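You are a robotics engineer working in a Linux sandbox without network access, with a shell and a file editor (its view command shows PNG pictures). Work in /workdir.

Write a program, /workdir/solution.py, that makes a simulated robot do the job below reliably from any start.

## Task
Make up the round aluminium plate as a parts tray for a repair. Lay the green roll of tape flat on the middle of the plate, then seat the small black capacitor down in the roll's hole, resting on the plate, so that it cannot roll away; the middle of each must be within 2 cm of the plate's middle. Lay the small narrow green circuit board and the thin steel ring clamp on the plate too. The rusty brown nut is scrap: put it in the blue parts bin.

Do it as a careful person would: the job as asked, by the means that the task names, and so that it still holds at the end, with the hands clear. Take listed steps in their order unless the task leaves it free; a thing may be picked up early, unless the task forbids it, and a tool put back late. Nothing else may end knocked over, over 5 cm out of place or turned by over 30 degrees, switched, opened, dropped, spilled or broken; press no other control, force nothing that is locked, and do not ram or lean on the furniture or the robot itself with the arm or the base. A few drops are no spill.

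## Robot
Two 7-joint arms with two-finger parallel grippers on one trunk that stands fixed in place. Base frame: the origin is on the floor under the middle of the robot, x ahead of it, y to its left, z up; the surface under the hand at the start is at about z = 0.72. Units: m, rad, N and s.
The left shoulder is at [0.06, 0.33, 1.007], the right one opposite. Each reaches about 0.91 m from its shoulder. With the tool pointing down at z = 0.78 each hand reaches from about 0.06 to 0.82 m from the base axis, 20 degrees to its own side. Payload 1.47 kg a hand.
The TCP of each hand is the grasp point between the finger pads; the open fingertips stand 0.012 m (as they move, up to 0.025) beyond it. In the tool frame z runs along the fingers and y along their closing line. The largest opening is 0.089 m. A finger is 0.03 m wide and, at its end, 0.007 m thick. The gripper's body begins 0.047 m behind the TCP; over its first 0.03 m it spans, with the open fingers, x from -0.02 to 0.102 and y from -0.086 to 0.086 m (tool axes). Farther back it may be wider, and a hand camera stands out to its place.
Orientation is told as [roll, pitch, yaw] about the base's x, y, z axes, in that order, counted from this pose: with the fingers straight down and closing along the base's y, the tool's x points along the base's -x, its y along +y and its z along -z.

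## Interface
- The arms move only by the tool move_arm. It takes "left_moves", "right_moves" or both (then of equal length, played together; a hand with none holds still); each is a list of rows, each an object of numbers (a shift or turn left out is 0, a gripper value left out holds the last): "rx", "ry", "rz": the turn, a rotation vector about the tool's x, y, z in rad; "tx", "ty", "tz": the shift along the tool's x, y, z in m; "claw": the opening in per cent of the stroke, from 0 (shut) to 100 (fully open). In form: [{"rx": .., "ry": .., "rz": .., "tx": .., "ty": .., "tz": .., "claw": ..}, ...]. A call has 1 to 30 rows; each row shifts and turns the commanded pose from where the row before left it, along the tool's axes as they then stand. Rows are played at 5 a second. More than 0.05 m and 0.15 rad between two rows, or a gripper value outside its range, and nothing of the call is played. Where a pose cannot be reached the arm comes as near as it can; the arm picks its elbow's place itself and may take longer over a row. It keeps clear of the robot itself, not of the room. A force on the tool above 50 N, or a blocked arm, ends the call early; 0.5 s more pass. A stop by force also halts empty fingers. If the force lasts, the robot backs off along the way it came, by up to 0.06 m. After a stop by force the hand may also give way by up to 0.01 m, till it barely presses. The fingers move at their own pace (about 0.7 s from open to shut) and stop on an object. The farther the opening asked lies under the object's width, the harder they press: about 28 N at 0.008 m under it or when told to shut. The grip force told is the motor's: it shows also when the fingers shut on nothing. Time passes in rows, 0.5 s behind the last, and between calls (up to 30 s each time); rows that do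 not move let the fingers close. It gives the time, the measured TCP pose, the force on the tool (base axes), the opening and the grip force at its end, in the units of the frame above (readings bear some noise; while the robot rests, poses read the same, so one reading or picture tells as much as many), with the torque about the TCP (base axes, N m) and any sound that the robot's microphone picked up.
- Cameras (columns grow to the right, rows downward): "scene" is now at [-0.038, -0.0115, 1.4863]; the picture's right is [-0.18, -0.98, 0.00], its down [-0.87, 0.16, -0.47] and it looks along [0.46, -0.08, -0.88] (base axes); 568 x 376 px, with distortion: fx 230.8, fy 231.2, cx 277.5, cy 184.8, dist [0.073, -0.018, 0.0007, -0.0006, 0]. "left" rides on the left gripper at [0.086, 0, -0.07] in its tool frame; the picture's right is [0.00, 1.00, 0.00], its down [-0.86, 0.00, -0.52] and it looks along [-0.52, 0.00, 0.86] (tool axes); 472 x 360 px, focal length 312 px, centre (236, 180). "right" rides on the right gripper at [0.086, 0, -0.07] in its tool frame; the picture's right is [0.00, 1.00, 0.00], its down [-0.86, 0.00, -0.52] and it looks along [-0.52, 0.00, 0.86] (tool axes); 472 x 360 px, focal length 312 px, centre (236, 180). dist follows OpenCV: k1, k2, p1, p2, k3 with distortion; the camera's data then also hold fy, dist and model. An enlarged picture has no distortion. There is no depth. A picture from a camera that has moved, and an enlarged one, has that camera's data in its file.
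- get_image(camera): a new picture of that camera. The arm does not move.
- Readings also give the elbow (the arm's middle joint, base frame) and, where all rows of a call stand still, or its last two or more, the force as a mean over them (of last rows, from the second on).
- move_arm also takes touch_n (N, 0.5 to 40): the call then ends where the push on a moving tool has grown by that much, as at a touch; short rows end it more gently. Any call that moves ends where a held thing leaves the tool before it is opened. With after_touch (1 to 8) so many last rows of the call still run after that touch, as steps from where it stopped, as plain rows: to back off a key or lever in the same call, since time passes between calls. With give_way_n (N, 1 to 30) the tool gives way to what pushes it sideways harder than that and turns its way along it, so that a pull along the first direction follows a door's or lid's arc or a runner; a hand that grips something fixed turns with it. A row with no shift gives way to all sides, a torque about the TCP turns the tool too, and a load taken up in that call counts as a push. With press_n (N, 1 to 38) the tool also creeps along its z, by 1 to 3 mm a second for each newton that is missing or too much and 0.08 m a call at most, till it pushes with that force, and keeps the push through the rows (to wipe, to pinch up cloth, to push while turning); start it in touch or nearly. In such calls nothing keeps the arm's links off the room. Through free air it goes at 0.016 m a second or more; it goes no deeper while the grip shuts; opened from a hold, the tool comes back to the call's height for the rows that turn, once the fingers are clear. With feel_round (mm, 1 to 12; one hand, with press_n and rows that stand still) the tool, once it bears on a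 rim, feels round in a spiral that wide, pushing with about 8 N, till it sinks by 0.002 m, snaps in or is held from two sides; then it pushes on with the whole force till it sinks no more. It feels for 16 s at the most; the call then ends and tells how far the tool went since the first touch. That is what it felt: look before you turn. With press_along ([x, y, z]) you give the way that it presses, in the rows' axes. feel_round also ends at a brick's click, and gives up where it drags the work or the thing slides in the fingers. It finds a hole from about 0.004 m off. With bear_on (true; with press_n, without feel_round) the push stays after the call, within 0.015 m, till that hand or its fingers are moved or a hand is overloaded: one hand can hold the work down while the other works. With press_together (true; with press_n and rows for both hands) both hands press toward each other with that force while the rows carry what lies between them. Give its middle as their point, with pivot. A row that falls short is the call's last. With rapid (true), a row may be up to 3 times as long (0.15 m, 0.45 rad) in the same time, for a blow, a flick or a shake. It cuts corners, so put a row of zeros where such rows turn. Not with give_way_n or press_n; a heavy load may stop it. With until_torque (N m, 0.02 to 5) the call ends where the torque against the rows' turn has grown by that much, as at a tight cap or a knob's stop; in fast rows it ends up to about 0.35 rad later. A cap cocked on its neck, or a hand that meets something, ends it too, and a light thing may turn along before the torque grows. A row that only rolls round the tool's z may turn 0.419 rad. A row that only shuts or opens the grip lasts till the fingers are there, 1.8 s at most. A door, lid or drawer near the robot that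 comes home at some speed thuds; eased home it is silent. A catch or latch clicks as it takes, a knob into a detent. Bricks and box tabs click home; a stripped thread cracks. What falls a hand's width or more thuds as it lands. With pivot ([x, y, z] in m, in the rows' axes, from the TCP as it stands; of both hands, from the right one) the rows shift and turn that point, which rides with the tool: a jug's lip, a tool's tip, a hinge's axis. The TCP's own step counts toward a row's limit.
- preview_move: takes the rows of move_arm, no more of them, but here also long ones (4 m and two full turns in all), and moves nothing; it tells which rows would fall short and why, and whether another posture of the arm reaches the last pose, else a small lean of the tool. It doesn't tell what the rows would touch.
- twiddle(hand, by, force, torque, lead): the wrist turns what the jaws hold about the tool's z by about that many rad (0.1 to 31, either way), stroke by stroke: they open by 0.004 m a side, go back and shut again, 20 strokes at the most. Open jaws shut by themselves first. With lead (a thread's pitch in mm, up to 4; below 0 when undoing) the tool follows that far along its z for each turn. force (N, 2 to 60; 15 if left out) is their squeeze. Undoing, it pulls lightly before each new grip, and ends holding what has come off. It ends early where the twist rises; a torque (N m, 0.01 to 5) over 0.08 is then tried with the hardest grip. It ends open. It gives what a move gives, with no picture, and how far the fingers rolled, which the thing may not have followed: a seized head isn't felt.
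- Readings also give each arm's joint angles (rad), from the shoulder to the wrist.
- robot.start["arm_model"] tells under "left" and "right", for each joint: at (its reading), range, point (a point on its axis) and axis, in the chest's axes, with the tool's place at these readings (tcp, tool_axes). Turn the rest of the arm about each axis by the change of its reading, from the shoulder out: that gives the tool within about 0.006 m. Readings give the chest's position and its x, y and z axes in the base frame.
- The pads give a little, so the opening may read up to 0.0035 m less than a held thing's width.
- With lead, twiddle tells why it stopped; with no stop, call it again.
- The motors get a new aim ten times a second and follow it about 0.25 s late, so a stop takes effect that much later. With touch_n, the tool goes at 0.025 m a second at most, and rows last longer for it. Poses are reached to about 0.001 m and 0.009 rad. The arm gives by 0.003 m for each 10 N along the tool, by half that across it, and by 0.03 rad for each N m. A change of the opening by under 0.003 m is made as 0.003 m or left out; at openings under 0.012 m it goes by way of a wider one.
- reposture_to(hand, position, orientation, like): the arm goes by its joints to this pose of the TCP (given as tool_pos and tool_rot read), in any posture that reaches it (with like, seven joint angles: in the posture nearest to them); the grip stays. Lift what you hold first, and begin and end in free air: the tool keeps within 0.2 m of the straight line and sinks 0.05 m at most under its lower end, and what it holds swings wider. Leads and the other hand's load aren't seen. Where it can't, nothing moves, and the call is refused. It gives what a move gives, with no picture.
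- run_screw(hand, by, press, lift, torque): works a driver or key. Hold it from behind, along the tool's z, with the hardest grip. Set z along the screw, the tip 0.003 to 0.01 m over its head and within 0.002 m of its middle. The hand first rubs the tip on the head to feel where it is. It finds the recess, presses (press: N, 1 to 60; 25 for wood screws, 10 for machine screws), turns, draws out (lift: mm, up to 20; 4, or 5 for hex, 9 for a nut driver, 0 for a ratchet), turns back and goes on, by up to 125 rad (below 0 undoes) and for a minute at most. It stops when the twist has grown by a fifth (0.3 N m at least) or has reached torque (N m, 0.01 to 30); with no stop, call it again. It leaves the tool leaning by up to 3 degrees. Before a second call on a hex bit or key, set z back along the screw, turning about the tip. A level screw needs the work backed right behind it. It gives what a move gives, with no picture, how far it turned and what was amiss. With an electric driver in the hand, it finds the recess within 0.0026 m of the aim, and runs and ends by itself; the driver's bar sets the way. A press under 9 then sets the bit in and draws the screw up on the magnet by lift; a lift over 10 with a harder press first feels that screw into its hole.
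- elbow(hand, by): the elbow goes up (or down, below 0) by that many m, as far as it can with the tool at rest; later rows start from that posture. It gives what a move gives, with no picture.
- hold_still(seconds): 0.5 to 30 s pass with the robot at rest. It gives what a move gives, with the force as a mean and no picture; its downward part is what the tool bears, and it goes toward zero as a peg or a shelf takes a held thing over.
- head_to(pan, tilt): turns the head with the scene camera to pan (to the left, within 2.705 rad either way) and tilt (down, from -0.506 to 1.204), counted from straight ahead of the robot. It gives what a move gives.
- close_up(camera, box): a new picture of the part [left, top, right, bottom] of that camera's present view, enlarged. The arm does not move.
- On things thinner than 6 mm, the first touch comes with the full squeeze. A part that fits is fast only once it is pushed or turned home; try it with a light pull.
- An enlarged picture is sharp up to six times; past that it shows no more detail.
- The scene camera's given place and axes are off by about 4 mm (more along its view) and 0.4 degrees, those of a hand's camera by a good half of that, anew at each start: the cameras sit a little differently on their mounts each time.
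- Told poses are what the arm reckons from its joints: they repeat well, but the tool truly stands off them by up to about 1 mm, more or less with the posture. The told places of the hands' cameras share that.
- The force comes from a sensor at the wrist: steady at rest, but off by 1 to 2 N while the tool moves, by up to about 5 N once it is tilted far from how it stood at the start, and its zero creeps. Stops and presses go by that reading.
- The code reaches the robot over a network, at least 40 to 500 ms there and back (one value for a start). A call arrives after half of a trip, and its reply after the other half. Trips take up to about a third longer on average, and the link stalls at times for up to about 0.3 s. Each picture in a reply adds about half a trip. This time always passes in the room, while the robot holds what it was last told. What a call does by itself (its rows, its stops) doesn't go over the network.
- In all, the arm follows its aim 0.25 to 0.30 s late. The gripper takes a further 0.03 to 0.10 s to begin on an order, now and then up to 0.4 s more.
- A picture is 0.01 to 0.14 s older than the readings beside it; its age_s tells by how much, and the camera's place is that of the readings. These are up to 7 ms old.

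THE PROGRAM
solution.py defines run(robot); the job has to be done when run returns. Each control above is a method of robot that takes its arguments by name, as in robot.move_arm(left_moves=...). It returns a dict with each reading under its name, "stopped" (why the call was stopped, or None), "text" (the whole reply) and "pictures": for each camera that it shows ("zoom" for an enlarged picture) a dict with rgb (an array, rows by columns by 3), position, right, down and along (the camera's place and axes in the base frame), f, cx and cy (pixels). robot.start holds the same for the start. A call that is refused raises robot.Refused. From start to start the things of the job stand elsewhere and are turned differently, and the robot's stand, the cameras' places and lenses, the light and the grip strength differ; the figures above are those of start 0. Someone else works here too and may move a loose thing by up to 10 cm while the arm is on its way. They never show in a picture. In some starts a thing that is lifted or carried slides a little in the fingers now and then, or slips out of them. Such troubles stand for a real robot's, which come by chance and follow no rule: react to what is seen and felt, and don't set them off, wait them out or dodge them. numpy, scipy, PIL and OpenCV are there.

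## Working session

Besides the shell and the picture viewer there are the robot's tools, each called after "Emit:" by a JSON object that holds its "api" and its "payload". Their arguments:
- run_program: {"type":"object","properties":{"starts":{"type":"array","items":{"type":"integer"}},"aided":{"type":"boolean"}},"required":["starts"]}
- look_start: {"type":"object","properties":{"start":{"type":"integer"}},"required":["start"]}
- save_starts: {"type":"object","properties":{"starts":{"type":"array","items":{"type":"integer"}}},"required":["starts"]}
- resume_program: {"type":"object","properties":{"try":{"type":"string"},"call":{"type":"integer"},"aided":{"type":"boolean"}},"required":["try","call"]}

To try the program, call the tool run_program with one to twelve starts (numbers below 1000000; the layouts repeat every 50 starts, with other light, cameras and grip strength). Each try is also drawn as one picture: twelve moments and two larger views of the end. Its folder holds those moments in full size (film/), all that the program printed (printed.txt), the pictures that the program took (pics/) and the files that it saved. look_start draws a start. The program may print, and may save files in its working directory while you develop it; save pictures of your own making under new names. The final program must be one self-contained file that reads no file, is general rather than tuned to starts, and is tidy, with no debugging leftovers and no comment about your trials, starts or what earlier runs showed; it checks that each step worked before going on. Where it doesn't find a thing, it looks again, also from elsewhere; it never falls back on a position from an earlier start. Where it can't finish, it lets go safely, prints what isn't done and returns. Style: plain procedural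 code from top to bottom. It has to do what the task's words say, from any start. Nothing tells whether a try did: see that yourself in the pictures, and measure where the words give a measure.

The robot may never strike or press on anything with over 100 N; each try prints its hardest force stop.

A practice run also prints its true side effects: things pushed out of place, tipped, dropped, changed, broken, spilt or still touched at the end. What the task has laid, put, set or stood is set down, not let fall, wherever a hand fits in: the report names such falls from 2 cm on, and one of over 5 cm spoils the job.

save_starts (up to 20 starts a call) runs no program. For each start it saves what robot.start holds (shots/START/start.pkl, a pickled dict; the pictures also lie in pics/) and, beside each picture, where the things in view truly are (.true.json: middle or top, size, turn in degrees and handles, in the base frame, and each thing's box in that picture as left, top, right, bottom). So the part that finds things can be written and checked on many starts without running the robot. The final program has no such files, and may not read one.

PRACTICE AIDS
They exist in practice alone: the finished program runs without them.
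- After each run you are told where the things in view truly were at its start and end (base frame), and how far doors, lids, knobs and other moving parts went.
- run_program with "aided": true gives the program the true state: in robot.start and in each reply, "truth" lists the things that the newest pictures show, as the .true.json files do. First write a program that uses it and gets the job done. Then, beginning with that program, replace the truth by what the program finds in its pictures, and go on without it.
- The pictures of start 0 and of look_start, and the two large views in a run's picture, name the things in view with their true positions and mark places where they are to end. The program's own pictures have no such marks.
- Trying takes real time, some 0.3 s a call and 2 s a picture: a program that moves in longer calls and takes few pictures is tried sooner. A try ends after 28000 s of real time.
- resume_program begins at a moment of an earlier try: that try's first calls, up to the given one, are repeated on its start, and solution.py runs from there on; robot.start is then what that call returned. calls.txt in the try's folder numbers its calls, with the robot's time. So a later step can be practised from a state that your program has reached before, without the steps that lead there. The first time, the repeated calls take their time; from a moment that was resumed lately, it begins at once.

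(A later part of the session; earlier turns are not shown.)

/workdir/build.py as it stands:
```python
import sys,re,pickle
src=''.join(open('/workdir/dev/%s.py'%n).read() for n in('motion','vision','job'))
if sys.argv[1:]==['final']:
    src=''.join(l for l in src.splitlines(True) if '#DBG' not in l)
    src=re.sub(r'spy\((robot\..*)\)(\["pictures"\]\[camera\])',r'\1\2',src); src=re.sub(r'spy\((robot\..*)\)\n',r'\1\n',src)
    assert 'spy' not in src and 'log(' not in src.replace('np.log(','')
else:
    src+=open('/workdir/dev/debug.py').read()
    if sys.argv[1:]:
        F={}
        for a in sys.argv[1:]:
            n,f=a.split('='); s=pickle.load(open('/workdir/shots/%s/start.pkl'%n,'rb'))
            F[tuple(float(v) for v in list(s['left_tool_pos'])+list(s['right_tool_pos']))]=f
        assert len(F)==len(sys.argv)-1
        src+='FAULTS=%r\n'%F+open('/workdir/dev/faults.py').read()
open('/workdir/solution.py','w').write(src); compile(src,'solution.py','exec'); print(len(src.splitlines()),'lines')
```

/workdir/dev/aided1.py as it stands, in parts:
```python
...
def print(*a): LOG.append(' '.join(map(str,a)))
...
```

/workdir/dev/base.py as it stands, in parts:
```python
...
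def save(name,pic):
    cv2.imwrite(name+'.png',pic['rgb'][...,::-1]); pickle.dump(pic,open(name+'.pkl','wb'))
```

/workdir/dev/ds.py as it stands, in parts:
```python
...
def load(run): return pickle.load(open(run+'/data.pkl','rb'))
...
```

```bash
cd /workdir && cp /tmp/vision_b.py dev/vision.py && grep -n '"clamp": {"score"' dev/vision.py && python3 build.py 13=clampby0_-20 && cat dev/faults.py | head -70
```

```text
126:    "clamp": {"score": (0.27, 2), "bare": (0.3, 2)},
1284 lines


# ---- fault injection (development only)
FAULT={'name':None,'n':0}
def drop(robot,hold,xy,level=None,yaw=None):
    yaw=tool_pose(hold['hand'])[1] if yaw is None else yaw
    _carry(robot,hold,xy,yaw,level)
    if level is None: _lower(robot,hold,xy,floor_at(xy))
    set_fingers(robot,hold['hand'],hold['width']+0.008); robot.hold_still(seconds=0.5); None
    log('  ## dropped',hold['name'],xy); FAULT['n']+=1
_carry,_lower,_choose_place,_inspect_plate,_survey,_find_in,_inspect_bin=carry,lower,choose_place,inspect_plate,survey,find_in,inspect_bin
def carry(robot,hold,xy,yaw,level=None):
    f=FAULT['name']; name=hold['name']; mid=state['things']['plate']['xy']
    if f.startswith('rand') and name not in FAULT.setdefault('had',set()) and not (name=='nut' and hold['hand']=='left'):
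        FAULT['had'].add(name); rng=FAULT.setdefault('rng',np.random.default_rng(int(f[4:])))
        here=tool_pose(hold['hand'])[0][:2]; yaw0=tool_pose(hold['hand'])[1]
        shares=[u for u in np.linspace(0,1,101) if 0.02<apart(here+u*(xy-here),mid)<0.175]
        if shares:
            u=rng.choice(shares); log('  ## r',round(apart(here+u*(xy-here),mid),3))
            drop(robot,hold,here+u*(xy-here),level or hold['level'],yaw0+u*(yaw-yaw0))
            state['reading'][hold['hand']+'_gripper_width']=0.0
            return False
    if FAULT['n']==0:
        here=tool_pose(hold['hand'])[0][:2]; back=(here-mid)/apart(here,mid)
        spot=None
        if name=='capacitor' and f=='capside': spot=(xy+0.041*unit(yaw),TABLE+.006)
        if name=='capacitor' and f=='capend': spot=(xy+0.05*unit(yaw+np.pi/2),TABLE+.016)
        if name=='capacitor' and f=='capontape': spot=(xy+0.025*unit(yaw),hold['level'])
        if name=='capacitor' and f=='caprim': spot=(mid+0.135*back,hold['level'])
        if name=='nut' and hold['hand']=='right' and f=='nutplate': spot=(mid+0.047*back,hold['level'])
        if name=='nut' and level and f=='nuthigh':
            b=state['things']['bin']['xy']; spot=(b+0.19*(here-b)/apart(here,b),level)
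        if name=='nut' and level and f.startswith('nutwall'):
            B=state['things']['bin']; P=np.c_[unit(B['yaw']),unit(B['yaw']+np.pi/2)]; gap=float(f[7:])/1000
            pts=[p for p in np.linspace(here,B['xy'],300) if (np.abs((p-B['xy'])@P)-BIN_SIZE[:2]/2).max()>gap]
            spot=(pts[-1],level)
        if f.startswith(name+'by') and (name!='nut' or hold['hand']=='right'):
            u,v=map(float,f[len(name)+2:].split('_')); B=state['things']['board']; o=(B['xy']-mid)/apart(B['xy'],mid)
            spot=(B['xy']+u/1000*np.array([-o[1],o[0]])+v/1000*o,hold['level'])
        if name=='board' and f=='boardtape': spot=(mid+0.02*unit(yaw+np.pi/2),hold['level'])
        if name=='board' and f=='boardrim': spot=(mid+0.145*back,hold['level'])
        if name=='clamp' and f=='clamptape': spot=(mid+0.02*back,hold['level'])
        if name=='clamp' and f=='clamprim': spot=(mid+0.14*back,hold['level'])
        if name=='clamp' and f=='clampboard': spot=(state['things']['board']['xy']+.004,hold['level'])
        if name=='tape' and f=='taperim': spot=(mid+0.14*back,hold['level'])
        if spot:
            if spot[1]<hold['level']: _carry(robot,hold,spot[0],yaw)
            drop(robot,hold,spot[0],spot[1],yaw); 
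            state['reading'][hold['hand']+'_gripper_width']=0.0
            return False
    return _carry(robot,hold,xy,yaw,level)
def choose_place(hold):
    r=_choose_place(hold)
    if FAULT['name'] in('offtape','offtape2') and hold['name']=='tape' and FAULT['n']==0:
        return r[0]+(np.array([0.02,0.02]) if FAULT['name']=='offtape' else np.array([-0.03,0.085])),r[1]
    return r
def inspect_plate(robot):
    _inspect_plate(robot)
    if FAULT['name'] in('offtape','offtape2') and FAULT['n']==0 and 'tape' in state['things'] and apart(state['things']['tape']['xy'],state['things']['plate']['xy'])<.11:
        state['done'].add('tape'); FAULT['n']=1
    if FAULT['name']=='moved' and FAULT['n']<2:
        FAULT['n']+=1; state['things']['plate']=dict(state['things']['plate'],xy=state['things']['plate']['xy']+[0.05,0.06])
        if 'tape' in state['done']: state['things']['tape']['xy']=state['things']['tape']['xy']+[.05,.06]
def inspect_bin(robot):
    _inspect_bin(robot)
    if FAULT['name']=='moved' and not FAULT.get('bin'):
        FAULT['bin']=1; state['things']['bin']=dict(state['things']['bin'],xy=state['things']['bin']['xy']+[0.06,-0.05])
def survey(robot,names):
    _survey(robot,names)
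    if FAULT['name']=='blindhead':
```

Emit:
{"api": "run_program", "payload": {"starts": [13]}}

```text
start 13: the program ran to its end; ended at 266 s after 143 calls; force stops 0; side effects: none; picture: runs/031_start13/film.png
truly, at the start (base frame, m): insulating tape middle [0.31, 0.391, 0.729], turned -102.0 degrees; aluminium plate middle [0.396, -0.032, 0.729], turned 4.0 degrees; small black capacitor middle [0.308, 0.23, 0.728], turned -13.0 degrees; green circuit board middle [0.673, 0.034, 0.723], turned 153.0 degrees; steel neck clamp middle [0.421, 0.249, 0.722], turned -112.0 degrees; rusty nut middle [0.586, 0.143, 0.726], turned -118.0 degrees; salvage bin middle [0.321, -0.335, 0.782], turned -167.0 degrees
truly, at the end (base frame, m): insulating tape middle [0.396, -0.032, 0.731], turned -103.0 degrees; aluminium plate middle [0.396, -0.032, 0.729], turned 4.0 degrees; small black capacitor middle [0.396, -0.033, 0.73], turned -13.0 degrees; green circuit board middle [0.431, 0.028, 0.725], turned 150.0 degrees; steel neck clamp middle [0.348, 0.017, 0.724], turned -45.0 degrees; rusty nut middle [0.329, -0.369, 0.73], turned 163.0 degrees; salvage bin middle [0.321, -0.335, 0.783], turned -167.0 degrees
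truly, parts that move: pliers handle turns from 0 (shut) to 32 (open) degrees: 0.1 at the start, 0.1 to 0.1 on the way, 0.1 at the end
```

```bash
cd /workdir && python3 build.py final && awk 'length>120' solution.py | wc -l; grep -nE "DBG|spy|[^.]log\(|FAULT|truth|open\(|imwrite|pickle|note\(" solution.py; python3 -m pyflakes solution.py 2>&1 | head; cp solution.py old/solution_final2.py; rm -rf old/dev_final2; cp -r dev old/dev_final2; echo used:; ls runs | sed 's/.*start//' | sort -n -u | tr '\n' ' '; echo; ls shots | sort -n | tr '\n' ' '; echo; sed -n 1,330p solution.py
```

```text
1142 lines
0
python3.13: No module named pyflakes
used:
0 1 2 3 4 5 6 7 8 9 10 11 12 13 14 15 16 17 18 19 20 21 22 23 24 25 26 27 28 29 30 31 32 33 34 35 36 37 38 39 40 41 42 43 44 45 46 50 51 52 53 54 55 56 57 58 59 60 61 62 63 64 65 66 67 68 69 70 71 72 73 74 75 76 77 78 79 80 81 82 83 
0 1 2 3 4 5 6 7 8 9 10 11 12 13 14 15 16 17 18 19 20 21 22 23 24 25 26 27 28 29 30 31 32 33 34 
"""Make up the aluminium plate as a parts tray and put the scrap nut in the bin.

The head camera finds things roughly, and a hand camera finds each again just before it is
picked. Heights are found by touch. After every step the plate or the bin is inspected from
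above, and whatever is not as it should be is done again.
"""
import cv2
import numpy as np
from scipy.spatial.transform import Rotation

# What is known about the robot and the bench; run() lists its entries.
state = {}

# ---------------------------------------------------------------- moving the arms
TABLE = 0.72
TOOL_DOWN = np.diag([-1.0, 1.0, -1.0])
SIDE = {"left": 1.0, "right": -1.0}
SHOULDER = {"left": np.array([0.06, 0.33, 1.007]), "right": np.array([0.06, -0.33, 1.007])}
STROKE = 0.089
FINGER_HALF = 0.015


def unit(angle):
    return np.array([np.cos(angle), np.sin(angle)])


def wrap(angle, period=2 * np.pi):
    return (angle + period / 2) % period - period / 2


def at(xy, z):
    return np.array([xy[0], xy[1], z])


def apart(a, b):
    return float(np.hypot(a[0] - b[0], a[1] - b[1]))


def axes(yaw, lean=0.0, roll=0.0):
    """Tool axes. The hand camera trails the yaw; a positive lean swings the fingers to its side."""
    return Rotation.from_euler("xyz", [roll, lean, yaw]).as_matrix() @ TOOL_DOWN


def tip_length(opening):
    """How far the fingertips stand beyond the TCP at this opening."""
    return float(np.interp(opening, [0.0, 0.013, 0.022, 0.04, 0.053, 0.071, 0.089],
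                           [0.0246, 0.0254, 0.0254, 0.0242, 0.0225, 0.0184, 0.0124]))


def tip_depth(opening, lean):
    """How far the lowest corner of the fingertips hangs under the TCP."""
    return tip_length(opening) * np.cos(lean) + FINGER_HALF * abs(np.sin(lean))


def bearing(hand, xy):
    return np.arctan2(xy[1] - SHOULDER[hand][1], xy[0] - SHOULDER[hand][0])


def twist(hand, xy, yaw):
    """How far the hand is turned outward from the line between its shoulder and xy."""
    return SIDE[hand] * (yaw - bearing(hand, xy))


def yaws_for(hand, xy, first, step):
    """The yaws first + n * step that keep the last joint off its ends."""
    yaws = first + step * np.arange(-round(13 / step), round(13 / step))
    return [yaw for yaw in yaws if 0.25 < twist(hand, xy, yaw) < 4.3]


def in_reach(hand, position, yaw, lean):
    """Whether the wrist lies well inside the arm's range."""
    z = axes(yaw, lean)[:, 2]
    to_shoulder = SHOULDER[hand] - (position - 0.247 * z)
    along = to_shoulder @ z
    across = np.linalg.norm(to_shoulder - along * z)
    return np.hypot(along, across - 0.076) < 0.632 and across > 0.188


def tool_pose(hand):
    """The TCP's position, yaw, lean and roll; the yaw is unwrapped into the range of the last joint."""
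    roll, lean, yaw = state["reading"][hand + "_tool_rot"]
    position = np.array(state["reading"][hand + "_tool_pos"])
    middle = bearing(hand, position) + SIDE[hand] * 2.1
    return position, middle + wrap(yaw - middle), lean, roll


def opening_of(hand):
    return state["reading"][hand + "_gripper_width"]


def claw(opening):
    return float(np.clip(100 * opening / STROKE, 0, 100))


def play(robot, hand, rows, **options):
    """Play rows, in as many calls as it takes; returns why the arm stopped early, or None."""
    for first in range(0, len(rows), 30):
        state["reading"] = robot.move_arm(**{hand + "_moves": rows[first:first + 30]}, **options)
        if state["reading"]["stopped"]:
            return state["reading"]["stopped"]
    return None


def rows_through(hand, poses):
    """The rows of move_arm that lead through poses given as (position, yaw, lean) in the base frame."""
    position, yaw, lean, roll = tool_pose(hand)
    frame = axes(yaw, lean, roll)
    rows = []
    for goal, yaw, lean in poses:
        goal_frame = axes(yaw, lean)
        turn = Rotation.from_matrix(frame.T @ goal_frame).as_rotvec()
        values = [*turn, *(frame.T @ (goal - position))]
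        rows.append({key: float(value) for key, value in zip(("rx", "ry", "rz", "tx", "ty", "tz"), values)})
        position, frame = goal, goal_frame
    return rows


def move(robot, hand, goal, yaw=None, lean=None, opening=None, step=0.04):
    """Go along a line that bends round the shoulder, easing in and out; True if the hand got there."""
    start, yaw0, lean0, roll0 = tool_pose(hand)
    yaw = yaw0 if yaw is None else yaw
    lean = lean0 if lean is None else lean
    turn = np.linalg.norm([yaw - yaw0, lean - lean0, roll0])
    count = int(np.ceil(max(np.linalg.norm(goal - start) / step, turn / 0.13, 1)))
    paces = np.ones(count) if count < 3 else np.r_[0.5, np.ones(count - 1), 0.5]
    shoulder = SHOULDER[hand][:2]
    nearest = min(0.22, apart(start, shoulder), apart(goal, shoulder))
    poses = []
    for share in np.cumsum(paces) / paces.sum():
        point = start + share * (goal - start)
        point[:2] = shoulder + (point[:2] - shoulder) * max(1.0, nearest / apart(point, shoulder))
        poses.append((point, yaw0 + share * (yaw - yaw0), lean0 + share * (lean - lean0)))
    rows = rows_through(hand, poses)
    if opening is not None:
        rows[0]["claw"] = claw(opening)
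    stopped = play(robot, hand, rows)
    position, yaw1, lean1, _ = tool_pose(hand)
    return not stopped and np.linalg.norm(position - goal) < 0.005 and np.hypot(yaw1 - yaw, lean1 - lean) < 0.04


def rise(robot, hand, z, **options):
    position = tool_pose(hand)[0]
    return position[2] > z - 0.002 or move(robot, hand, at(position, z), **options)


def set_fingers(robot, hand, opening):
    play(robot, hand, [{"claw": claw(opening)}])


def feel_down(robot, hand, xy, z):
    """Sink onto xy, slowly from just over the height z; returns the TCP's height at the touch, or None."""
    position, yaw, lean, _ = tool_pose(hand)
    heights = np.r_[np.arange(position[2] - 0.001, z + 0.0035, -0.004), np.arange(z + 0.003, z - 0.007, -0.001)]
    poses = [(at(xy, height), yaw, lean) for height in heights if height < position[2]]
    stopped = play(robot, hand, rows_through(hand, poses), touch_n=3.0)
    return tool_pose(hand)[0][2] if stopped else None


def park(robot, hand):
    """Lift the hand to its own side, out of the head's view of the bench, with the elbow up."""
    position = np.array([0.42, 0.48 * SIDE[hand], TABLE + 0.42])
    yaw = bearing(hand, position) + SIDE[hand] * 0.6
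    posture = [-0.4, -0.2, 0.0, 1.8, 0.0, 1.5, -2.55]
    rise(robot, hand, TABLE + 0.2)
    arrived = move(robot, hand, position, yaw, 0.0, STROKE)
    if not arrived or np.abs(np.subtract(state["reading"][hand + "_joint angles"], posture)).max() > 1.2:
        try:
            state["reading"] = robot.reposture_to(hand=hand, position=position.tolist(),
                                                  orientation=[0.0, 0.0, float(yaw)], like=posture)
        except robot.Refused:
            print("The", hand, "arm keeps its posture.")
    state["out"].discard(hand)


def travel(robot, hand, goal, yaw, lean):
    """Bring an empty hand to a pose over the bench, with the other hand out of its way."""
    for other in state["out"] - {hand}:
        park(robot, other)
    for fresh in (False, True):
        if fresh or abs(state["reading"][hand + "_joint angles"][0]) > 2.2:
            park(robot, hand)
        state["out"].add(hand)
        position = tool_pose(hand)[0]
        clear = TABLE + (0.2 if passes_bin(position, goal) else 0.1)
        rise(robot, hand, clear)
        if goal[2] < clear and passes_bin(position, goal):
            move(robot, hand, at(goal, clear), yaw, lean, STROKE)
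        if move(robot, hand, goal, yaw, lean, STROKE):
            return True
        if state["reading"]["stopped"]:
            break
    return False


def passes_bin(start, goal):
    """Whether a hand on the way from start to goal comes near the bin."""
    the_bin = state["things"].get("bin")
    return the_bin is not None and min(apart(point, the_bin["xy"]) for point in np.linspace(start, goal, 12)) < 0.26


# ---------------------------------------------------------------- taking pictures
CAMERA_PLACE = np.array([0.086, 0.0, -0.07])
CAMERA_VIEW = np.array([-0.517, 0.0, 0.856])
# Edges of an open fingertip that its camera sees against the ground, in tool axes.
FINGER_EDGES = [((0.0142, 0.0531, -0.006), (0.0142, 0.0531, 0.010)),
                ((0.0142, 0.0521, 0.0119), (0.0142, 0.0481, 0.0119)),
                ((0.0102, 0.0455, 0.0119), (-0.0127, 0.0455, 0.0119)),
                ((-0.0157, 0.0455, 0.009), (-0.0157, 0.0455, -0.010))]


def project(picture, points):
    rays = np.asarray(points) - picture["position"]
    depth = np.maximum(rays @ picture["along"], 1e-3)
    return np.stack([picture["cx"] + picture["f"] * (rays @ picture["right"]) / depth,
                     picture["cy"] + picture["f"] * (rays @ picture["down"]) / depth], -1)


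def pixels(image, uv):
    return cv2.remap(image, (uv - 0.5).astype(np.float32), None, cv2.INTER_LINEAR, borderMode=cv2.BORDER_REPLICATE)


def align_camera(hand, picture):
    """Find from the outline of the open fingers how far a hand camera sits off its told place."""
    position, yaw, lean, roll = tool_pose(hand)
    frame = axes(yaw, lean, roll)
    light = np.log(cv2.GaussianBlur(picture["rgb"].mean(2).astype(np.float32), (0, 0), 0.8) + 40)
    points, normals = [], []
    for side in (1, -1):
        for ends in FINGER_EDGES:
            edge = position + (np.linspace(*ends, 10) * [1, side, 1]) @ frame.T
            du, dv = project(picture, edge[-1]) - project(picture, edge[0])
            points += list(edge)
            normals += [side * np.array([-dv, du]) / np.hypot(du, dv)] * len(edge)
    cube = np.stack(np.meshgrid(*[np.arange(-9, 10)] * 3), -1).reshape(-1, 3)
    shift = np.zeros(3)
    for step, gap in ((0.001, 2.5), (0.0002, 1.0)):
        shifts = shift + step * cube
        uv = project(picture, np.array(points) - (shifts @ frame.T)[:, None])
        scores = (pixels(light, uv + gap * np.array(normals)) - pixels(light, uv - gap * np.array(normals))).mean(1)
        shift = shifts[scores.argmax()]
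    if scores.max() > state["mounts"][hand][0]:
        state["mounts"][hand] = (scores.max(), shift)


def prepare(camera, picture):
    """Add to a picture where it shows the room; a hand camera's place is corrected and its fingers left out."""
    picture = dict(picture, clear=np.ones(picture["rgb"].shape[:2], np.float32))
    if camera in SIDE:
        position, yaw, lean, roll = tool_pose(camera)
        frame = axes(yaw, lean, roll)
        picture["position"] = picture["position"] + frame @ state["mounts"][camera][1]
        half, tip = opening_of(camera) / 2, tip_length(opening_of(camera))
        section = [(half, tip), (half + 0.01, tip), (half - 0.002, tip - 0.07), (half + 0.04, tip - 0.07)]
        for side in (1, -1):
            finger = np.array([(x, side * y, z) for x in (-0.0165, 0.0155) for y, z in section])
            corners = project(picture, position + finger @ frame.T)
            cv2.fillConvexPoly(picture["clear"], cv2.convexHull(corners.round().astype(np.int32)), 0)
    return picture


def photo(robot, camera):
    """A new whole picture; if it shows the fully open fingers, it also serves to align the hand camera."""
    picture = robot.get_image(camera=camera)["pictures"][camera]
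    if camera in SIDE and opening_of(camera) > STROKE - 0.0005:
        align_camera(camera, picture)
    state["frames"][camera] = prepare(camera, picture)
    return state["frames"][camera]


def zoom(robot, camera, point, span):
    """An enlarged picture, about span metres wide, of a point in the camera's last whole view."""
    frame = state["frames"][camera]
    size = np.array(frame["rgb"].shape[1::-1], float)
    half = size / 2 * min(1.0, frame["f"] * span / np.linalg.norm(point - frame["position"]) / size[0])
    middle = np.clip(project(frame, point), half, size - half)
    reply = robot.close_up(camera=camera, box=[int(v) for v in (*(middle - half), *(middle + half))])
    return prepare(camera, reply["pictures"]["zoom"])


# ---------------------------------------------------------------- finding things in pictures
PLATE_RADIUS, PLATE_RIM = 0.148, 0.017
BIN_SIZE = np.array([0.235, 0.15, 0.125])
TAPE_RADIUS, TAPE_HEIGHT = 0.031, 0.019
TURNS = np.linspace(0, 2 * np.pi, 48, endpoint=False)


def circle(radius, z, turns=TURNS):
    return np.c_[radius * np.cos(turns), radius * np.sin(turns), np.full(len(turns), z)]


def box(length, width, z):
    return np.array([[x * length / 2, y * width / 2, z] for x in (-1, 1) for y in (-1, 1)])


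def lying(radius, length, turns=TURNS):
    """A cylinder or prism that lies on the ground along x."""
    y, z = radius * np.cos(turns), radius * np.sin(turns)
    return np.concatenate([np.c_[np.full(len(turns), x), y, z - z.min()] for x in (-length / 2, length / 2)])


# Each shape: its colour cue, its turn of symmetry (0 if round), and its outlines as
# (corner points, +1 if the cue lies inside the outline and -1 if outside).
SHAPES = {
    "tape": ("green", 0, [(np.r_[circle(0.0305, 0), circle(0.0305, TAPE_HEIGHT)], 1),
                          (circle(0.0197, TAPE_HEIGHT), -1)]),
    "board": ("greenish", np.pi, [(box(0.085, 0.02, 0.0066), 1)]),
    "flipped board": ("dark", np.pi, [(box(0.085, 0.02, 0.0016), 1)]),
    "capacitor": ("dark", np.pi, [(lying(0.008, 0.0215), 1)]),
    "nut": ("rust", np.pi / 3, [(np.r_[circle(0.012, 0, TURNS[::8]), circle(0.012, 0.012, TURNS[::8])], 1)]),
    "upright nut": ("rust", np.pi, [(lying(0.012, 0.012, TURNS[::8]), 1)]),
    "clamp": ("steel", 0, [(circle(0.0155, 0.002), 1), (circle(0.012, 0.002), -1)]),
    "plate": ("metal", 0, [(circle(PLATE_RADIUS, PLATE_RIM), 1)]),
    "bin": ("blue", np.pi, [(np.r_[box(*BIN_SIZE), box(0.2, 0.125, 0)], 1)]),
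}
# The ranges in which the measures of each shape must lie.
LOOKS = {
    "tape": {"score": (0.3, 2), "bare": (0.25, 2)},
    "board": {"score": (0.42, 2), "bare": (0.3, 2), "warm": (-2, 0.03)},
    "flipped board": {"score": (0.6, 2), "bare": (0.55, 2), "warm": (0.14, 2)},
    "capacitor": {"score": (0.42, 2), "bare": (0.5, 2), "warm": (-0.15, 0.085), "green": (-1, 0.08)},
    "nut": {"score": (0.55, 2), "bare": (0.5, 2), "warm": (0.085, 0.5), "green": (-1, 0.08)},
    "upright nut": {"score": (0.55, 2), "bare": (0.5, 2), "warm": (0.085, 0.5), "green": (-1, 0.08)},
    "clamp": {"score": (0.27, 2), "bare": (0.3, 2)},
    "plate": {"score": (0.4, 2)},
    "bin": {"score": (0.4, 2)},
}
# The height over the bench at which each thing shows best.
LEVELS = {"tape": 0.017, "board": 0.007, "capacitor": 0.007, "nut": 0.007, "clamp": 0.002,
          "plate": PLATE_RIM, "bin": 0.11}
```

Emit:
{"api": "run_program", "payload": {"starts": [47,48,49,85,87,89,91,93,96,104,117,129]}}

```text
start 47: the program ran to its end; ended at 394 s after 234 calls; force stops 0; side effects: none; picture: runs/032_start47/film.png
truly, at the start (base frame, m): insulating tape middle [0.324, 0.18, 0.729], turned 13.0 degrees; aluminium plate middle [0.401, -0.085, 0.729], turned 179.0 degrees; small black capacitor middle [0.488, 0.143, 0.728], turned 107.0 degrees; green circuit board middle [0.746, -0.026, 0.723], turned -40.0 degrees; steel neck clamp middle [0.656, 0.061, 0.722], turned 102.0 degrees; rusty nut middle [0.245, 0.269, 0.726], turned -109.0 degrees; salvage bin middle [0.452, -0.434, 0.782], turned -97.0 degrees
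truly, at the end (base frame, m): insulating tape middle [0.401, -0.086, 0.731], turned 12.0 degrees; aluminium plate middle [0.401, -0.085, 0.729], turned 179.0 degrees; small black capacitor middle [0.398, -0.088, 0.73], turned 149.0 degrees; green circuit board middle [0.445, -0.03, 0.725], turned -40.0 degrees; steel neck clamp middle [0.401, -0.157, 0.724], turned 117.0 degrees; salvage bin middle [0.452, -0.434, 0.782], turned -97.0 degrees
truly, parts that move: pliers handle turns from 0 (shut) to 32 (open) degrees: 0.1 at the start, 0.1 to 0.1 on the way, 0.1 at the end; television channel up key slides from 0 (shut) to 2 (open) mm: -0 at the start, -0 to -0 on the way, -0 at the end; television channel down key slides from 0 (shut) to 2 (open) mm: -0 at the start, -0 to -0 on the way, -0 at the end; television volume up key slides from 0 (shut) to 2 (open) mm: -0 at the start, -0 to -0 on the way, -0 at the end; television volume down key slides from 0 (shut) to 2 (open) mm: -0 at the start, -0 to -0 on the way, -0 at the end; television menu key slides from 0 (shut) to 2 (open) mm: -0 at the start, -0 to -0 on the way, -0 at the end; television power key slides from 0 (shut) to 2 (open) mm: -0 at the start, -0 to -0 on the way, -0 at the end
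Not done: the nut is not in the bin

start 48: the program ran to its end; ended at 263 s after 159 calls; force stops 0; side effects: none; picture: runs/032_start48/film.png
truly, at the start (base frame, m): insulating tape middle [0.407, 0.324, 0.729], turned 23.0 degrees; aluminium plate middle [0.41, -0.02, 0.729], turned -90.0 degrees; small black capacitor middle [0.494, 0.284, 0.728], turned 132.0 degrees; green circuit board middle [0.722, 0.031, 0.723], turned 137.0 degrees; steel neck clamp middle [0.451, 0.405, 0.722], turned 44.0 degrees; rusty nut middle [0.332, 0.43, 0.726], turned 156.0 degrees; salvage bin middle [0.354, -0.333, 0.782], turned -33.0 degrees
truly, at the end (base frame, m): insulating tape middle [0.41, -0.021, 0.731], turned 23.0 degrees; aluminium plate middle [0.41, -0.02, 0.729], turned -90.0 degrees; small black capacitor middle [0.411, -0.02, 0.73], turned 134.0 degrees; green circuit board middle [0.457, 0.032, 0.725], turned 137.0 degrees; steel neck clamp middle [0.35, -0.056, 0.724], turned 44.0 degrees; rusty nut middle [0.333, -0.362, 0.73], turned -3.0 degrees; salvage bin middle [0.354, -0.333, 0.783], turned -33.0 degrees
truly, parts that move: pliers handle turns from 0 (shut) to 32 (open) degrees: 0.1 at the start, 0.1 to 0.1 on the way, 0.1 at the end

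start 49: the program ran to its end; ended at 259 s after 135 calls; force stops 0; side effects: none; picture: runs/032_start49/film.png
truly, at the start (base frame, m): insulating tape middle [0.355, 0.394, 0.729], turned -52.0 degrees; aluminium plate middle [0.41, -0.02, 0.729], turned -90.0 degrees; small black capacitor middle [0.266, 0.196, 0.728], turned -118.0 degrees; green circuit board middle [0.716, 0.059, 0.723], turned 176.0 degrees; steel neck clamp middle [0.439, 0.19, 0.722], turned 165.0 degrees; rusty nut middle [0.569, 0.229, 0.726], turned 33.0 degrees; salvage bin middle [0.502, -0.327, 0.782], turned -136.0 degrees
truly, at the end (base frame, m): insulating tape middle [0.407, -0.018, 0.731], turned -52.0 degrees; aluminium plate middle [0.41, -0.02, 0.729], turned -90.0 degrees; small black capacitor middle [0.41, -0.015, 0.73], turned -116.0 degrees; green circuit board middle [0.403, -0.088, 0.725], turned 177.0 degrees; steel neck clamp middle [0.481, -0.019, 0.724], turned 165.0 degrees; rusty nut middle [0.527, -0.35, 0.73], turned -46.0 degrees; salvage bin middle [0.502, -0.327, 0.783], turned -136.0 degrees
truly, parts that move: pliers handle turns from 0 (shut) to 32 (open) degrees: 0.1 at the start, 0.1 to 0.1 on the way, 0.1 at the end

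start 85: the program ran to its end; ended at 297 s after 153 calls; force stops 0; side effects: none; picture: runs/032_start85/film.png
truly, at the start (base frame, m): insulating tape middle [0.381, 0.205, 0.729], turned -96.0 degrees; aluminium plate middle [0.443, -0.09, 0.729], turned 8.0 degrees; small black capacitor middle [0.466, 0.366, 0.728], turned -65.0 degrees; green circuit board middle [0.731, -0.028, 0.723], turned 124.0 degrees; steel neck clamp middle [0.651, 0.142, 0.722], turned -139.0 degrees; rusty nut middle [0.595, 0.145, 0.726], turned -55.0 degrees; salvage bin middle [0.452, -0.405, 0.782], turned -111.0 degrees
truly, at the end (base frame, m): insulating tape middle [0.444, -0.09, 0.731], turned -96.0 degrees; aluminium plate middle [0.443, -0.09, 0.729], turned 8.0 degrees; small black capacitor middle [0.444, -0.09, 0.73], turned -63.0 degrees; green circuit board middle [0.495, -0.043, 0.725], turned 132.0 degrees; steel neck clamp middle [0.378, -0.087, 0.724], turned -154.0 degrees; rusty nut middle [0.419, -0.393, 0.734], turned 159.0 degrees; salvage bin middle [0.452, -0.405, 0.783], turned -111.0 degrees
truly, parts that move: pliers handle turns from 0 (shut) to 32 (open) degrees: 0.1 at the start, 0.1 to 0.1 on the way, 0.1 at the end

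start 87: the program ran to its end; ended at 254 s after 153 calls; force stops 0; side effects: none; picture: runs/032_start87/film.png
truly, at the start (base frame, m): insulating tape middle [0.504, 0.331, 0.729], turned -94.0 degrees; aluminium plate middle [0.403, -0.06, 0.729], turned 20.0 degrees; small black capacitor middle [0.318, 0.213, 0.728], turned -27.0 degrees; green circuit board middle [0.672, 0.093, 0.723], turned -123.0 degrees; steel neck clamp middle [0.695, 0.183, 0.722], turned 110.0 degrees; rusty nut middle [0.344, 0.451, 0.726], turned 87.0 degrees; salvage bin middle [0.472, -0.365, 0.782], turned -92.0 degrees
truly, at the end (base frame, m): insulating tape middle [0.408, -0.06, 0.731], turned -94.0 degrees; aluminium plate middle [0.403, -0.06, 0.729], turned 20.0 degrees; small black capacitor middle [0.407, -0.061, 0.73], turned -27.0 degrees; green circuit board middle [0.343, -0.023, 0.725], turned -123.0 degrees; steel neck clamp middle [0.414, 0.003, 0.724], turned 111.0 degrees; rusty nut middle [0.436, -0.362, 0.73], turned -3.0 degrees; salvage bin middle [0.472, -0.365, 0.783], turned -92.0 degrees
truly, parts that move: pliers handle turns from 0 (shut) to 32 (open) degrees: 0.1 at the start, 0.1 to 0.1 on the way, 0.1 at the end

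start 89: the program ran to its end; ended at 244 s after 150 calls; force stops 0; side effects: none; picture: runs/032_start89/film.png
truly, at the start (base frame, m): insulating tape middle [0.405, 0.388, 0.729], turned -38.0 degrees; aluminium plate middle [0.46, -0.02, 0.729], turned -90.0 degrees; small black capacitor middle [0.385, 0.286, 0.728], turned -12.0 degrees; green circuit board middle [0.661, 0.173, 0.723], turned 106.0 degrees; steel neck clamp middle [0.737, 0.103, 0.722], turned 145.0 degrees; rusty nut middle [0.497, 0.366, 0.726], turned 176.0 degrees; salvage bin middle [0.444, -0.343, 0.782], turned -164.0 degrees
truly, at the end (base frame, m): insulating tape middle [0.457, -0.022, 0.731], turned -38.0 degrees; aluminium plate middle [0.46, -0.02, 0.729], turned -90.0 degrees; small black capacitor middle [0.455, -0.021, 0.73], turned -13.0 degrees; green circuit board middle [0.526, 0.003, 0.725], turned 107.0 degrees; steel neck clamp middle [0.419, 0.034, 0.724], turned 137.0 degrees; rusty nut middle [0.454, -0.376, 0.73], turned 46.0 degrees; salvage bin middle [0.444, -0.343, 0.783], turned -164.0 degrees
truly, parts that move: pliers handle turns from 0 (shut) to 32 (open) degrees: 0.1 at the start, 0.1 to 0.1 on the way, 0.1 at the end

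start 91: the program ran to its end; ended at 285 s after 141 calls; force stops 0; side effects: none; picture: runs/032_start91/film.png
truly, at the start (base frame, m): insulating tape middle [0.418, 0.242, 0.729], turned -85.0 degrees; aluminium plate middle [0.366, 0.0, 0.729], turned -89.0 degrees; small black capacitor middle [0.315, 0.381, 0.728], turned -16.0 degrees; green circuit board middle [0.544, 0.048, 0.723], turned -92.0 degrees; steel neck clamp middle [0.491, 0.185, 0.722], turned -170.0 degrees; rusty nut middle [0.42, 0.416, 0.726], turned -60.0 degrees; salvage bin middle [0.381, -0.298, 0.782], turned 82.0 degrees
truly, at the end (base frame, m): insulating tape middle [0.37, 0.002, 0.731], turned -85.0 degrees; aluminium plate middle [0.366, 0.0, 0.729], turned -89.0 degrees; small black capacitor middle [0.369, 0.002, 0.73], turned -16.0 degrees; green circuit board middle [0.437, 0.002, 0.725], turned -89.0 degrees; steel neck clamp middle [0.304, 0.0, 0.724], turned -170.0 degrees; rusty nut middle [0.346, -0.293, 0.73], turned 112.0 degrees; salvage bin middle [0.381, -0.298, 0.783], turned 82.0 degrees
truly, parts that move: pliers handle turns from 0 (shut) to 32 (open) degrees: 0.1 at the start, 0.1 to 0.1 on the way, 0.1 at the end

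start 93: the program ran to its end; ended at 217 s after 132 calls; force stops 0; side effects: none; picture: runs/032_start93/film.png
truly, at the start (base frame, m): insulating tape middle [0.398, 0.416, 0.729], turned 150.0 degrees; aluminium plate middle [0.41, 0.03, 0.729], turned -90.0 degrees; small black capacitor middle [0.298, 0.203, 0.728], turned -169.0 degrees; green circuit board middle [0.702, 0.044, 0.723], turned 24.0 degrees; steel neck clamp middle [0.355, 0.238, 0.722], turned -22.0 degrees; rusty nut middle [0.636, 0.246, 0.726], turned -177.0 degrees; salvage bin middle [0.275, -0.26, 0.782], turned 2.0 degrees
truly, at the end (base frame, m): insulating tape middle [0.41, 0.03, 0.731], turned 150.0 degrees; aluminium plate middle [0.41, 0.03, 0.729], turned -90.0 degrees; small black capacitor middle [0.41, 0.03, 0.73], turned -170.0 degrees; green circuit board middle [0.438, -0.035, 0.725], turned 25.0 degrees; steel neck clamp middle [0.474, 0.03, 0.724], turned -22.0 degrees; rusty nut middle [0.275, -0.294, 0.73], turned 92.0 degrees; salvage bin middle [0.275, -0.26, 0.783], turned 2.0 degrees
truly, parts that move: pliers handle turns from 0 (shut) to 32 (open) degrees: 0.1 at the start, 0.1 to 0.1 on the way, 0.1 at the end

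start 96: the program ran to its end; ended at 293 s after 141 calls; force stops 0; side effects: none; picture: runs/032_start96/film.png
truly, at the start (base frame, m): insulating tape middle [0.346, 0.36, 0.729], turned -177.0 degrees; aluminium plate middle [0.432, 0.015, 0.729], turned -85.0 degrees; small black capacitor middle [0.634, 0.146, 0.728], turned 58.0 degrees; green circuit board middle [0.617, 0.22, 0.723], turned 13.0 degrees; steel neck clamp middle [0.767, 0.032, 0.722], turned 108.0 degrees; rusty nut middle [0.505, 0.249, 0.726], turned 164.0 degrees; salvage bin middle [0.415, -0.312, 0.782], turned -78.0 degrees
truly, at the end (base frame, m): insulating tape middle [0.43, 0.012, 0.731], turned -177.0 degrees; aluminium plate middle [0.432, 0.015, 0.729], turned -85.0 degrees; small black capacitor middle [0.431, 0.013, 0.73], turned 33.0 degrees; green circuit board middle [0.417, 0.082, 0.725], turned 12.0 degrees; steel neck clamp middle [0.484, -0.031, 0.724], turned 107.0 degrees; rusty nut middle [0.376, -0.319, 0.73], turned 12.0 degrees; salvage bin middle [0.415, -0.312, 0.783], turned -78.0 degrees
truly, parts that move: pliers handle turns from 0 (shut) to 32 (open) degrees: 0.1 at the start, 0.1 to 0.1 on the way, 0.1 at the end

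start 104: the program ran to its end; ended at 184 s after 117 calls; force stops 0; side effects: none; picture: runs/032_start104/film.png
truly, at the start (base frame, m): insulating tape middle [0.262, 0.374, 0.729], turned -121.0 degrees; aluminium plate middle [0.411, -0.002, 0.729], turned 2.0 degrees; small black capacitor middle [0.498, 0.19, 0.728], turned 134.0 degrees; green circuit board middle [0.684, -0.008, 0.723], turned -18.0 degrees; steel neck clamp middle [0.423, 0.262, 0.722], turned -111.0 degrees; rusty nut middle [0.6, 0.105, 0.726], turned -163.0 degrees; salvage bin middle [0.318, -0.39, 0.782], turned 159.0 degrees
truly, at the end (base frame, m): insulating tape middle [0.411, -0.002, 0.731], turned -126.0 degrees; aluminium plate middle [0.411, -0.002, 0.729], turned 2.0 degrees; small black capacitor middle [0.41, -0.001, 0.73], turned 135.0 degrees; green circuit board middle [0.423, 0.069, 0.725], turned -10.0 degrees; steel neck clamp middle [0.35, -0.022, 0.724], turned -126.0 degrees; rusty nut middle [0.304, -0.422, 0.73], turned 130.0 degrees; salvage bin middle [0.318, -0.39, 0.783], turned 159.0 degrees
truly, parts that move: pliers handle turns from 0 (shut) to 32 (open) degrees: 0.1 at the start, 0.1 to 0.1 on the way, 0.1 at the end

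start 117: the program ran to its end; ended at 225 s after 137 calls; force stops 0; side effects: none; picture: runs/032_start117/film.png
truly, at the start (base frame, m): insulating tape middle [0.372, 0.367, 0.729], turned 128.0 degrees; aluminium plate middle [0.438, -0.004, 0.729], turned 86.0 degrees; small black capacitor middle [0.441, 0.435, 0.728], turned 113.0 degrees; green circuit board middle [0.679, 0.108, 0.723], turned -175.0 degrees; steel neck clamp middle [0.334, 0.194, 0.722], turned -9.0 degrees; rusty nut middle [0.586, 0.198, 0.726], turned 157.0 degrees; salvage bin middle [0.388, -0.345, 0.782], turned -63.0 degrees
truly, at the end (base frame, m): insulating tape middle [0.439, -0.004, 0.731], turned 128.0 degrees; aluminium plate middle [0.438, -0.004, 0.729], turned 86.0 degrees; small black capacitor middle [0.438, -0.004, 0.73], turned 113.0 degrees; green circuit board middle [0.431, 0.066, 0.725], turned -175.0 degrees; steel neck clamp middle [0.366, 0.006, 0.724], turned -7.0 degrees; rusty nut middle [0.354, -0.36, 0.73], turned 26.0 degrees; salvage bin middle [0.388, -0.345, 0.783], turned -63.0 degrees
truly, parts that move: pliers handle turns from 0 (shut) to 32 (open) degrees: 0.1 at the start, 0.1 to 0.1 on the way, 0.1 at the end

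start 129: the program ran to its end; ended at 229 s after 135 calls; force stops 0; side effects: none; picture: runs/032_start129/film.png
truly, at the start (base frame, m): insulating tape middle [0.317, 0.432, 0.729], turned -98.0 degrees; aluminium plate middle [0.41, 0.03, 0.729], turned -90.0 degrees; small black capacitor middle [0.408, 0.305, 0.728], turned 172.0 degrees; green circuit board middle [0.654, 0.083, 0.723], turned 144.0 degrees; steel neck clamp middle [0.42, 0.392, 0.722], turned 15.0 degrees; rusty nut middle [0.439, 0.494, 0.726], turned -7.0 degrees; salvage bin middle [0.433, -0.286, 0.782], turned 154.0 degrees
truly, at the end (base frame, m): insulating tape middle [0.412, 0.03, 0.731], turned -98.0 degrees; aluminium plate middle [0.41, 0.03, 0.729], turned -90.0 degrees; small black capacitor middle [0.413, 0.03, 0.73], turned 173.0 degrees; green circuit board middle [0.45, 0.088, 0.725], turned 144.0 degrees; steel neck clamp middle [0.349, -0.004, 0.724], turned 15.0 degrees; rusty nut middle [0.416, -0.317, 0.73], turned -116.0 degrees; salvage bin middle [0.433, -0.286, 0.783], turned 154.0 degrees
truly, parts that move: pliers handle turns from 0 (shut) to 32 (open) degrees: 0.1 at the start, 0.1 to 0.1 on the way, 0.1 at the end
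```

View /workdir/runs/032_start47/film.png

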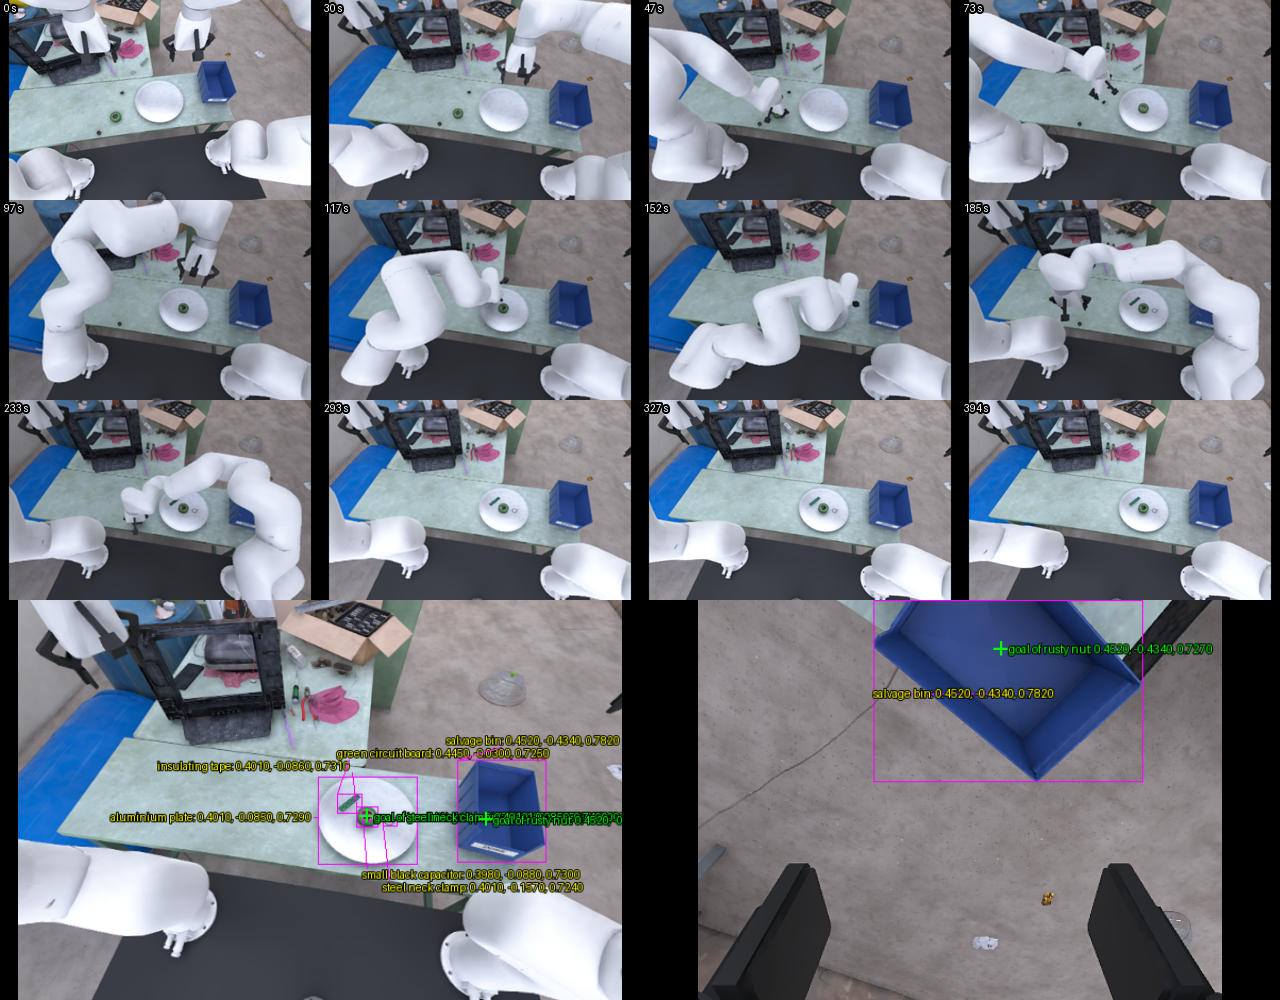

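```bash
cd /workdir && cat runs/032_start47/printed.txt; ls runs/032_start47 runs/032_start47/pics | grep -v json | tr '\n' ' '; echo; cut -c1-170 runs/032_start47/calls.txt | sed -n 95,240p
```

```text
Not done: the nut is not in the bin
runs/032_start47: calls.txt film film.png pics printed.txt solution.py  runs/032_start47/pics: 000_left.png 000_right.png 000_scene.png 005_scene.png 006_zoom.png 007_zoom.png 008_zoom.png 009_zoom.png 010_zoom.png 011_zoom.png 012_zoom.png 013_zoom.png 016_right.png 018_right.png 019_zoom.png 025_left.png 027_left.png 035_zoom.png 044_left.png 045_zoom.png 047_left.png 050_left.png 053_left.png 056_left.png 058_left.png 066_left.png 075_left.png 076_zoom.png 079_left.png 081_left.png 089_zoom.png 098_left.png 099_zoom.png 101_left.png 103_left.png 110_zoom.png 119_left.png 120_zoom.png 135_right.png 137_right.png 151_right.png 153_right.png 155_right.png 157_right.png 171_right.png 173_right.png 175_right.png 178_right.png 180_right.png 192_right.png 194_right.png 198_scene.png 199_zoom.png 200_zoom.png 201_zoom.png 202_zoom.png 203_zoom.png 204_zoom.png 205_zoom.png 206_zoom.png 208_left.png 210_left.png 212_left.png 215_left.png 218_right.png 220_right.png 222_scene.png 223_zoom.png 224_zoom.png 225_zoom.png 226_zoom.png 227_zoom.png 228_zoom.png 229_zoom.png 230_zoom.png 232_left.png 234_left.png 236_left.png 239_left.png 242_right.png 244_right.png 246_scene.png 247_zoom.png 248_zoom.png 249_zoom.png 250_zoom.png 251_zoom.png 252_zoom.png 253_zoom.png 254_zoom.png 256_left.png 258_left.png 260_left.png 263_left.png 266_right.png 268_right.png 
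95 157.3 s move_arm
96 161.2 s move_arm
97 161.5 s get_image
98 161.8 s close_up
99 166.7 s move_arm
100 169.0 s reposture_to
101 174.1 s move_arm
102 175.0 s move_arm
103 180.1 s move_arm
104 185.1 s move_arm
105 186.1 s move_arm
106 187.0 s move_arm
107 192.0 s move_arm
108 197.0 s move_arm
109 198.5 s move_arm
110 198.7 s get_image
111 200.5 s move_arm
112 200.7 s get_image
113 204.1 s move_arm
114 204.9 s move_arm
115 206.2 s move_arm
116 207.9 s move_arm
117 210.1 s move_arm
118 211.4 s move_arm
119 213.0 s move_arm
120 213.9 s move_arm
121 215.0 s move_arm
122 216.1 s move_arm
123 220.0 s move_arm
124 220.2 s get_image
125 224.2 s move_arm
126 224.4 s get_image
127 227.0 s move_arm
128 227.2 s get_image
129 229.5 s move_arm
130 229.7 s get_image
131 233.2 s move_arm
132 234.0 s move_arm
133 235.2 s move_arm
134 236.9 s move_arm
135 238.6 s move_arm
136 239.7 s move_arm
137 241.2 s move_arm
138 242.3 s move_arm
139 243.4 s move_arm
140 244.5 s move_arm
141 248.5 s move_arm
142 248.7 s get_image
143 252.8 s move_arm
144 253.0 s get_image
145 255.8 s move_arm
146 256.0 s get_image
147 262.3 s move_arm
148 262.5 s get_image
149 264.2 s move_arm
150 264.4 s get_image
151 267.6 s move_arm
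152 268.5 s move_arm
153 269.8 s move_arm
154 271.6 s move_arm
155 274.8 s move_arm
156 276.3 s move_arm
157 278.5 s move_arm
158 279.6 s move_arm
159 281.1 s move_arm
160 285.8 s move_arm
161 286.0 s get_image
162 287.8 s move_arm
163 288.0 s get_image
164 290.6 s move_arm
165 293.1 s reposture_to
166 293.3 s get_image
167 293.6 s close_up
168 293.9 s close_up
169 294.3 s close_up
170 294.6 s close_up
171 294.9 s close_up
172 295.2 s close_up
173 295.5 s close_up
174 299.1 s close_up
175 300.9 s move_arm
176 301.1 s get_image
177 304.0 s move_arm
178 304.2 s get_image
179 307.3 s move_arm
180 307.5 s get_image
181 312.4 s move_arm
182 312.6 s get_image
183 316.7 s move_arm
184 320.0 s move_arm
185 320.2 s get_image
186 323.6 s move_arm
187 323.8 s get_image
188 326.3 s move_arm
189 326.5 s get_image
190 326.8 s close_up
191 327.1 s close_up
192 327.4 s close_up
193 327.7 s close_up
194 328.0 s close_up
195 328.2 s close_up
196 328.5 s close_up
197 332.2 s close_up
198 334.0 s move_arm
199 334.2 s get_image
200 337.1 s move_arm
201 337.3 s get_image
202 340.6 s move_arm
203 340.8 s get_image
204 345.7 s move_arm
205 345.9 s get_image
206 350.1 s move_arm
207 353.4 s move_arm
208 353.6 s get_image
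209 356.8 s move_arm
210 357.0 s get_image
211 359.6 s move_arm
212 359.8 s get_image
213 360.1 s close_up
214 360.4 s close_up
215 360.6 s close_up
216 360.9 s close_up
217 361.2 s close_up
218 361.5 s close_up
219 361.8 s close_up
220 365.4 s close_up
221 367.2 s move_arm
222 367.4 s get_image
223 370.5 s move_arm
224 370.7 s get_image
225 373.8 s move_arm
226 374.0 s get_image
227 379.0 s move_arm
228 379.2 s get_image
229 384.1 s move_arm
230 387.6 s move_arm
231 387.8 s get_image
232 391.0 s move_arm
233 391.2 s get_image
234 393.9 s move_arm
```

```bash
cd /workdir && python3 - <<'E'
from PIL import Image, ImageDraw
import json
names="135_right 137_right 151_right 153_right 155_right 157_right 171_right 173_right 175_right 178_right 180_right 192_right 194_right 208_left 210_left".split()
W,H=472,360
im=Image.new('RGB',(W*4,H*4))
for i,n in enumerate(names):
    p=Image.open(f'runs/032_start47/pics/{n}.png').convert('RGB').resize((W,H))
    ImageDraw.Draw(p).text((4,4),n,fill=(255,255,0))
    im.paste(p,(i%4*W,i//4*H))
    try:
        j=json.load(open(f'runs/032_start47/pics/{n}.json')); print(n,{k:j[k] for k in j if k in('position','along','place')})
    except Exception as e: print(n,e)
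im.save('/tmp/m47.png')
E
```

```text
135_right {'position': [0.1936, 0.3305, 0.9051], 'along': [0.3413, -0.3884, -0.8559]}
137_right {'position': [0.1905, 0.3352, 0.841], 'along': [0.3328, -0.3931, -0.8572]}
151_right {'position': [0.3955, -0.3657, 1.1731], 'along': [0.1248, -0.1482, -0.9811]}
153_right {'position': [0.219, 0.0752, 1.1152], 'along': [0.1644, 0.0914, -0.9821]}
155_right {'position': [0.1896, 0.1436, 0.9057], 'along': [0.4869, 0.1769, -0.8555]}
157_right {'position': [0.1868, 0.1492, 0.8404], 'along': [0.5004, 0.137, -0.8549]}
171_right {'position': [0.3944, -0.3665, 1.1736], 'along': [0.1246, -0.1455, -0.9814]}
173_right {'position': [0.2182, 0.0754, 1.1146], 'along': [0.1659, 0.0926, -0.9818]}
175_right {'position': [0.2239, 0.0704, 0.9077], 'along': [0.3364, 0.3923, -0.8561]}
178_right {'position': [0.3337, 0.2016, 0.9083], 'along': [-0.3266, -0.3993, -0.8566]}
180_right {'position': [0.3316, 0.2042, 0.8407], 'along': [-0.3142, -0.4139, -0.8544]}
192_right {'position': [0.3929, -0.3675, 1.1736], 'along': [0.1256, -0.1423, -0.9818]}
194_right {'position': [0.3471, -0.3229, 1.1152], 'along': [0.1407, -0.1282, -0.9818]}
208_left {'position': [0.3165, 0.3857, 1.1155], 'along': [0.1069, 0.1622, -0.981]}
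210_left {'position': [0.5375, 0.3046, 1.1166], 'along': [0.1567, 0.1161, -0.9808]}
```

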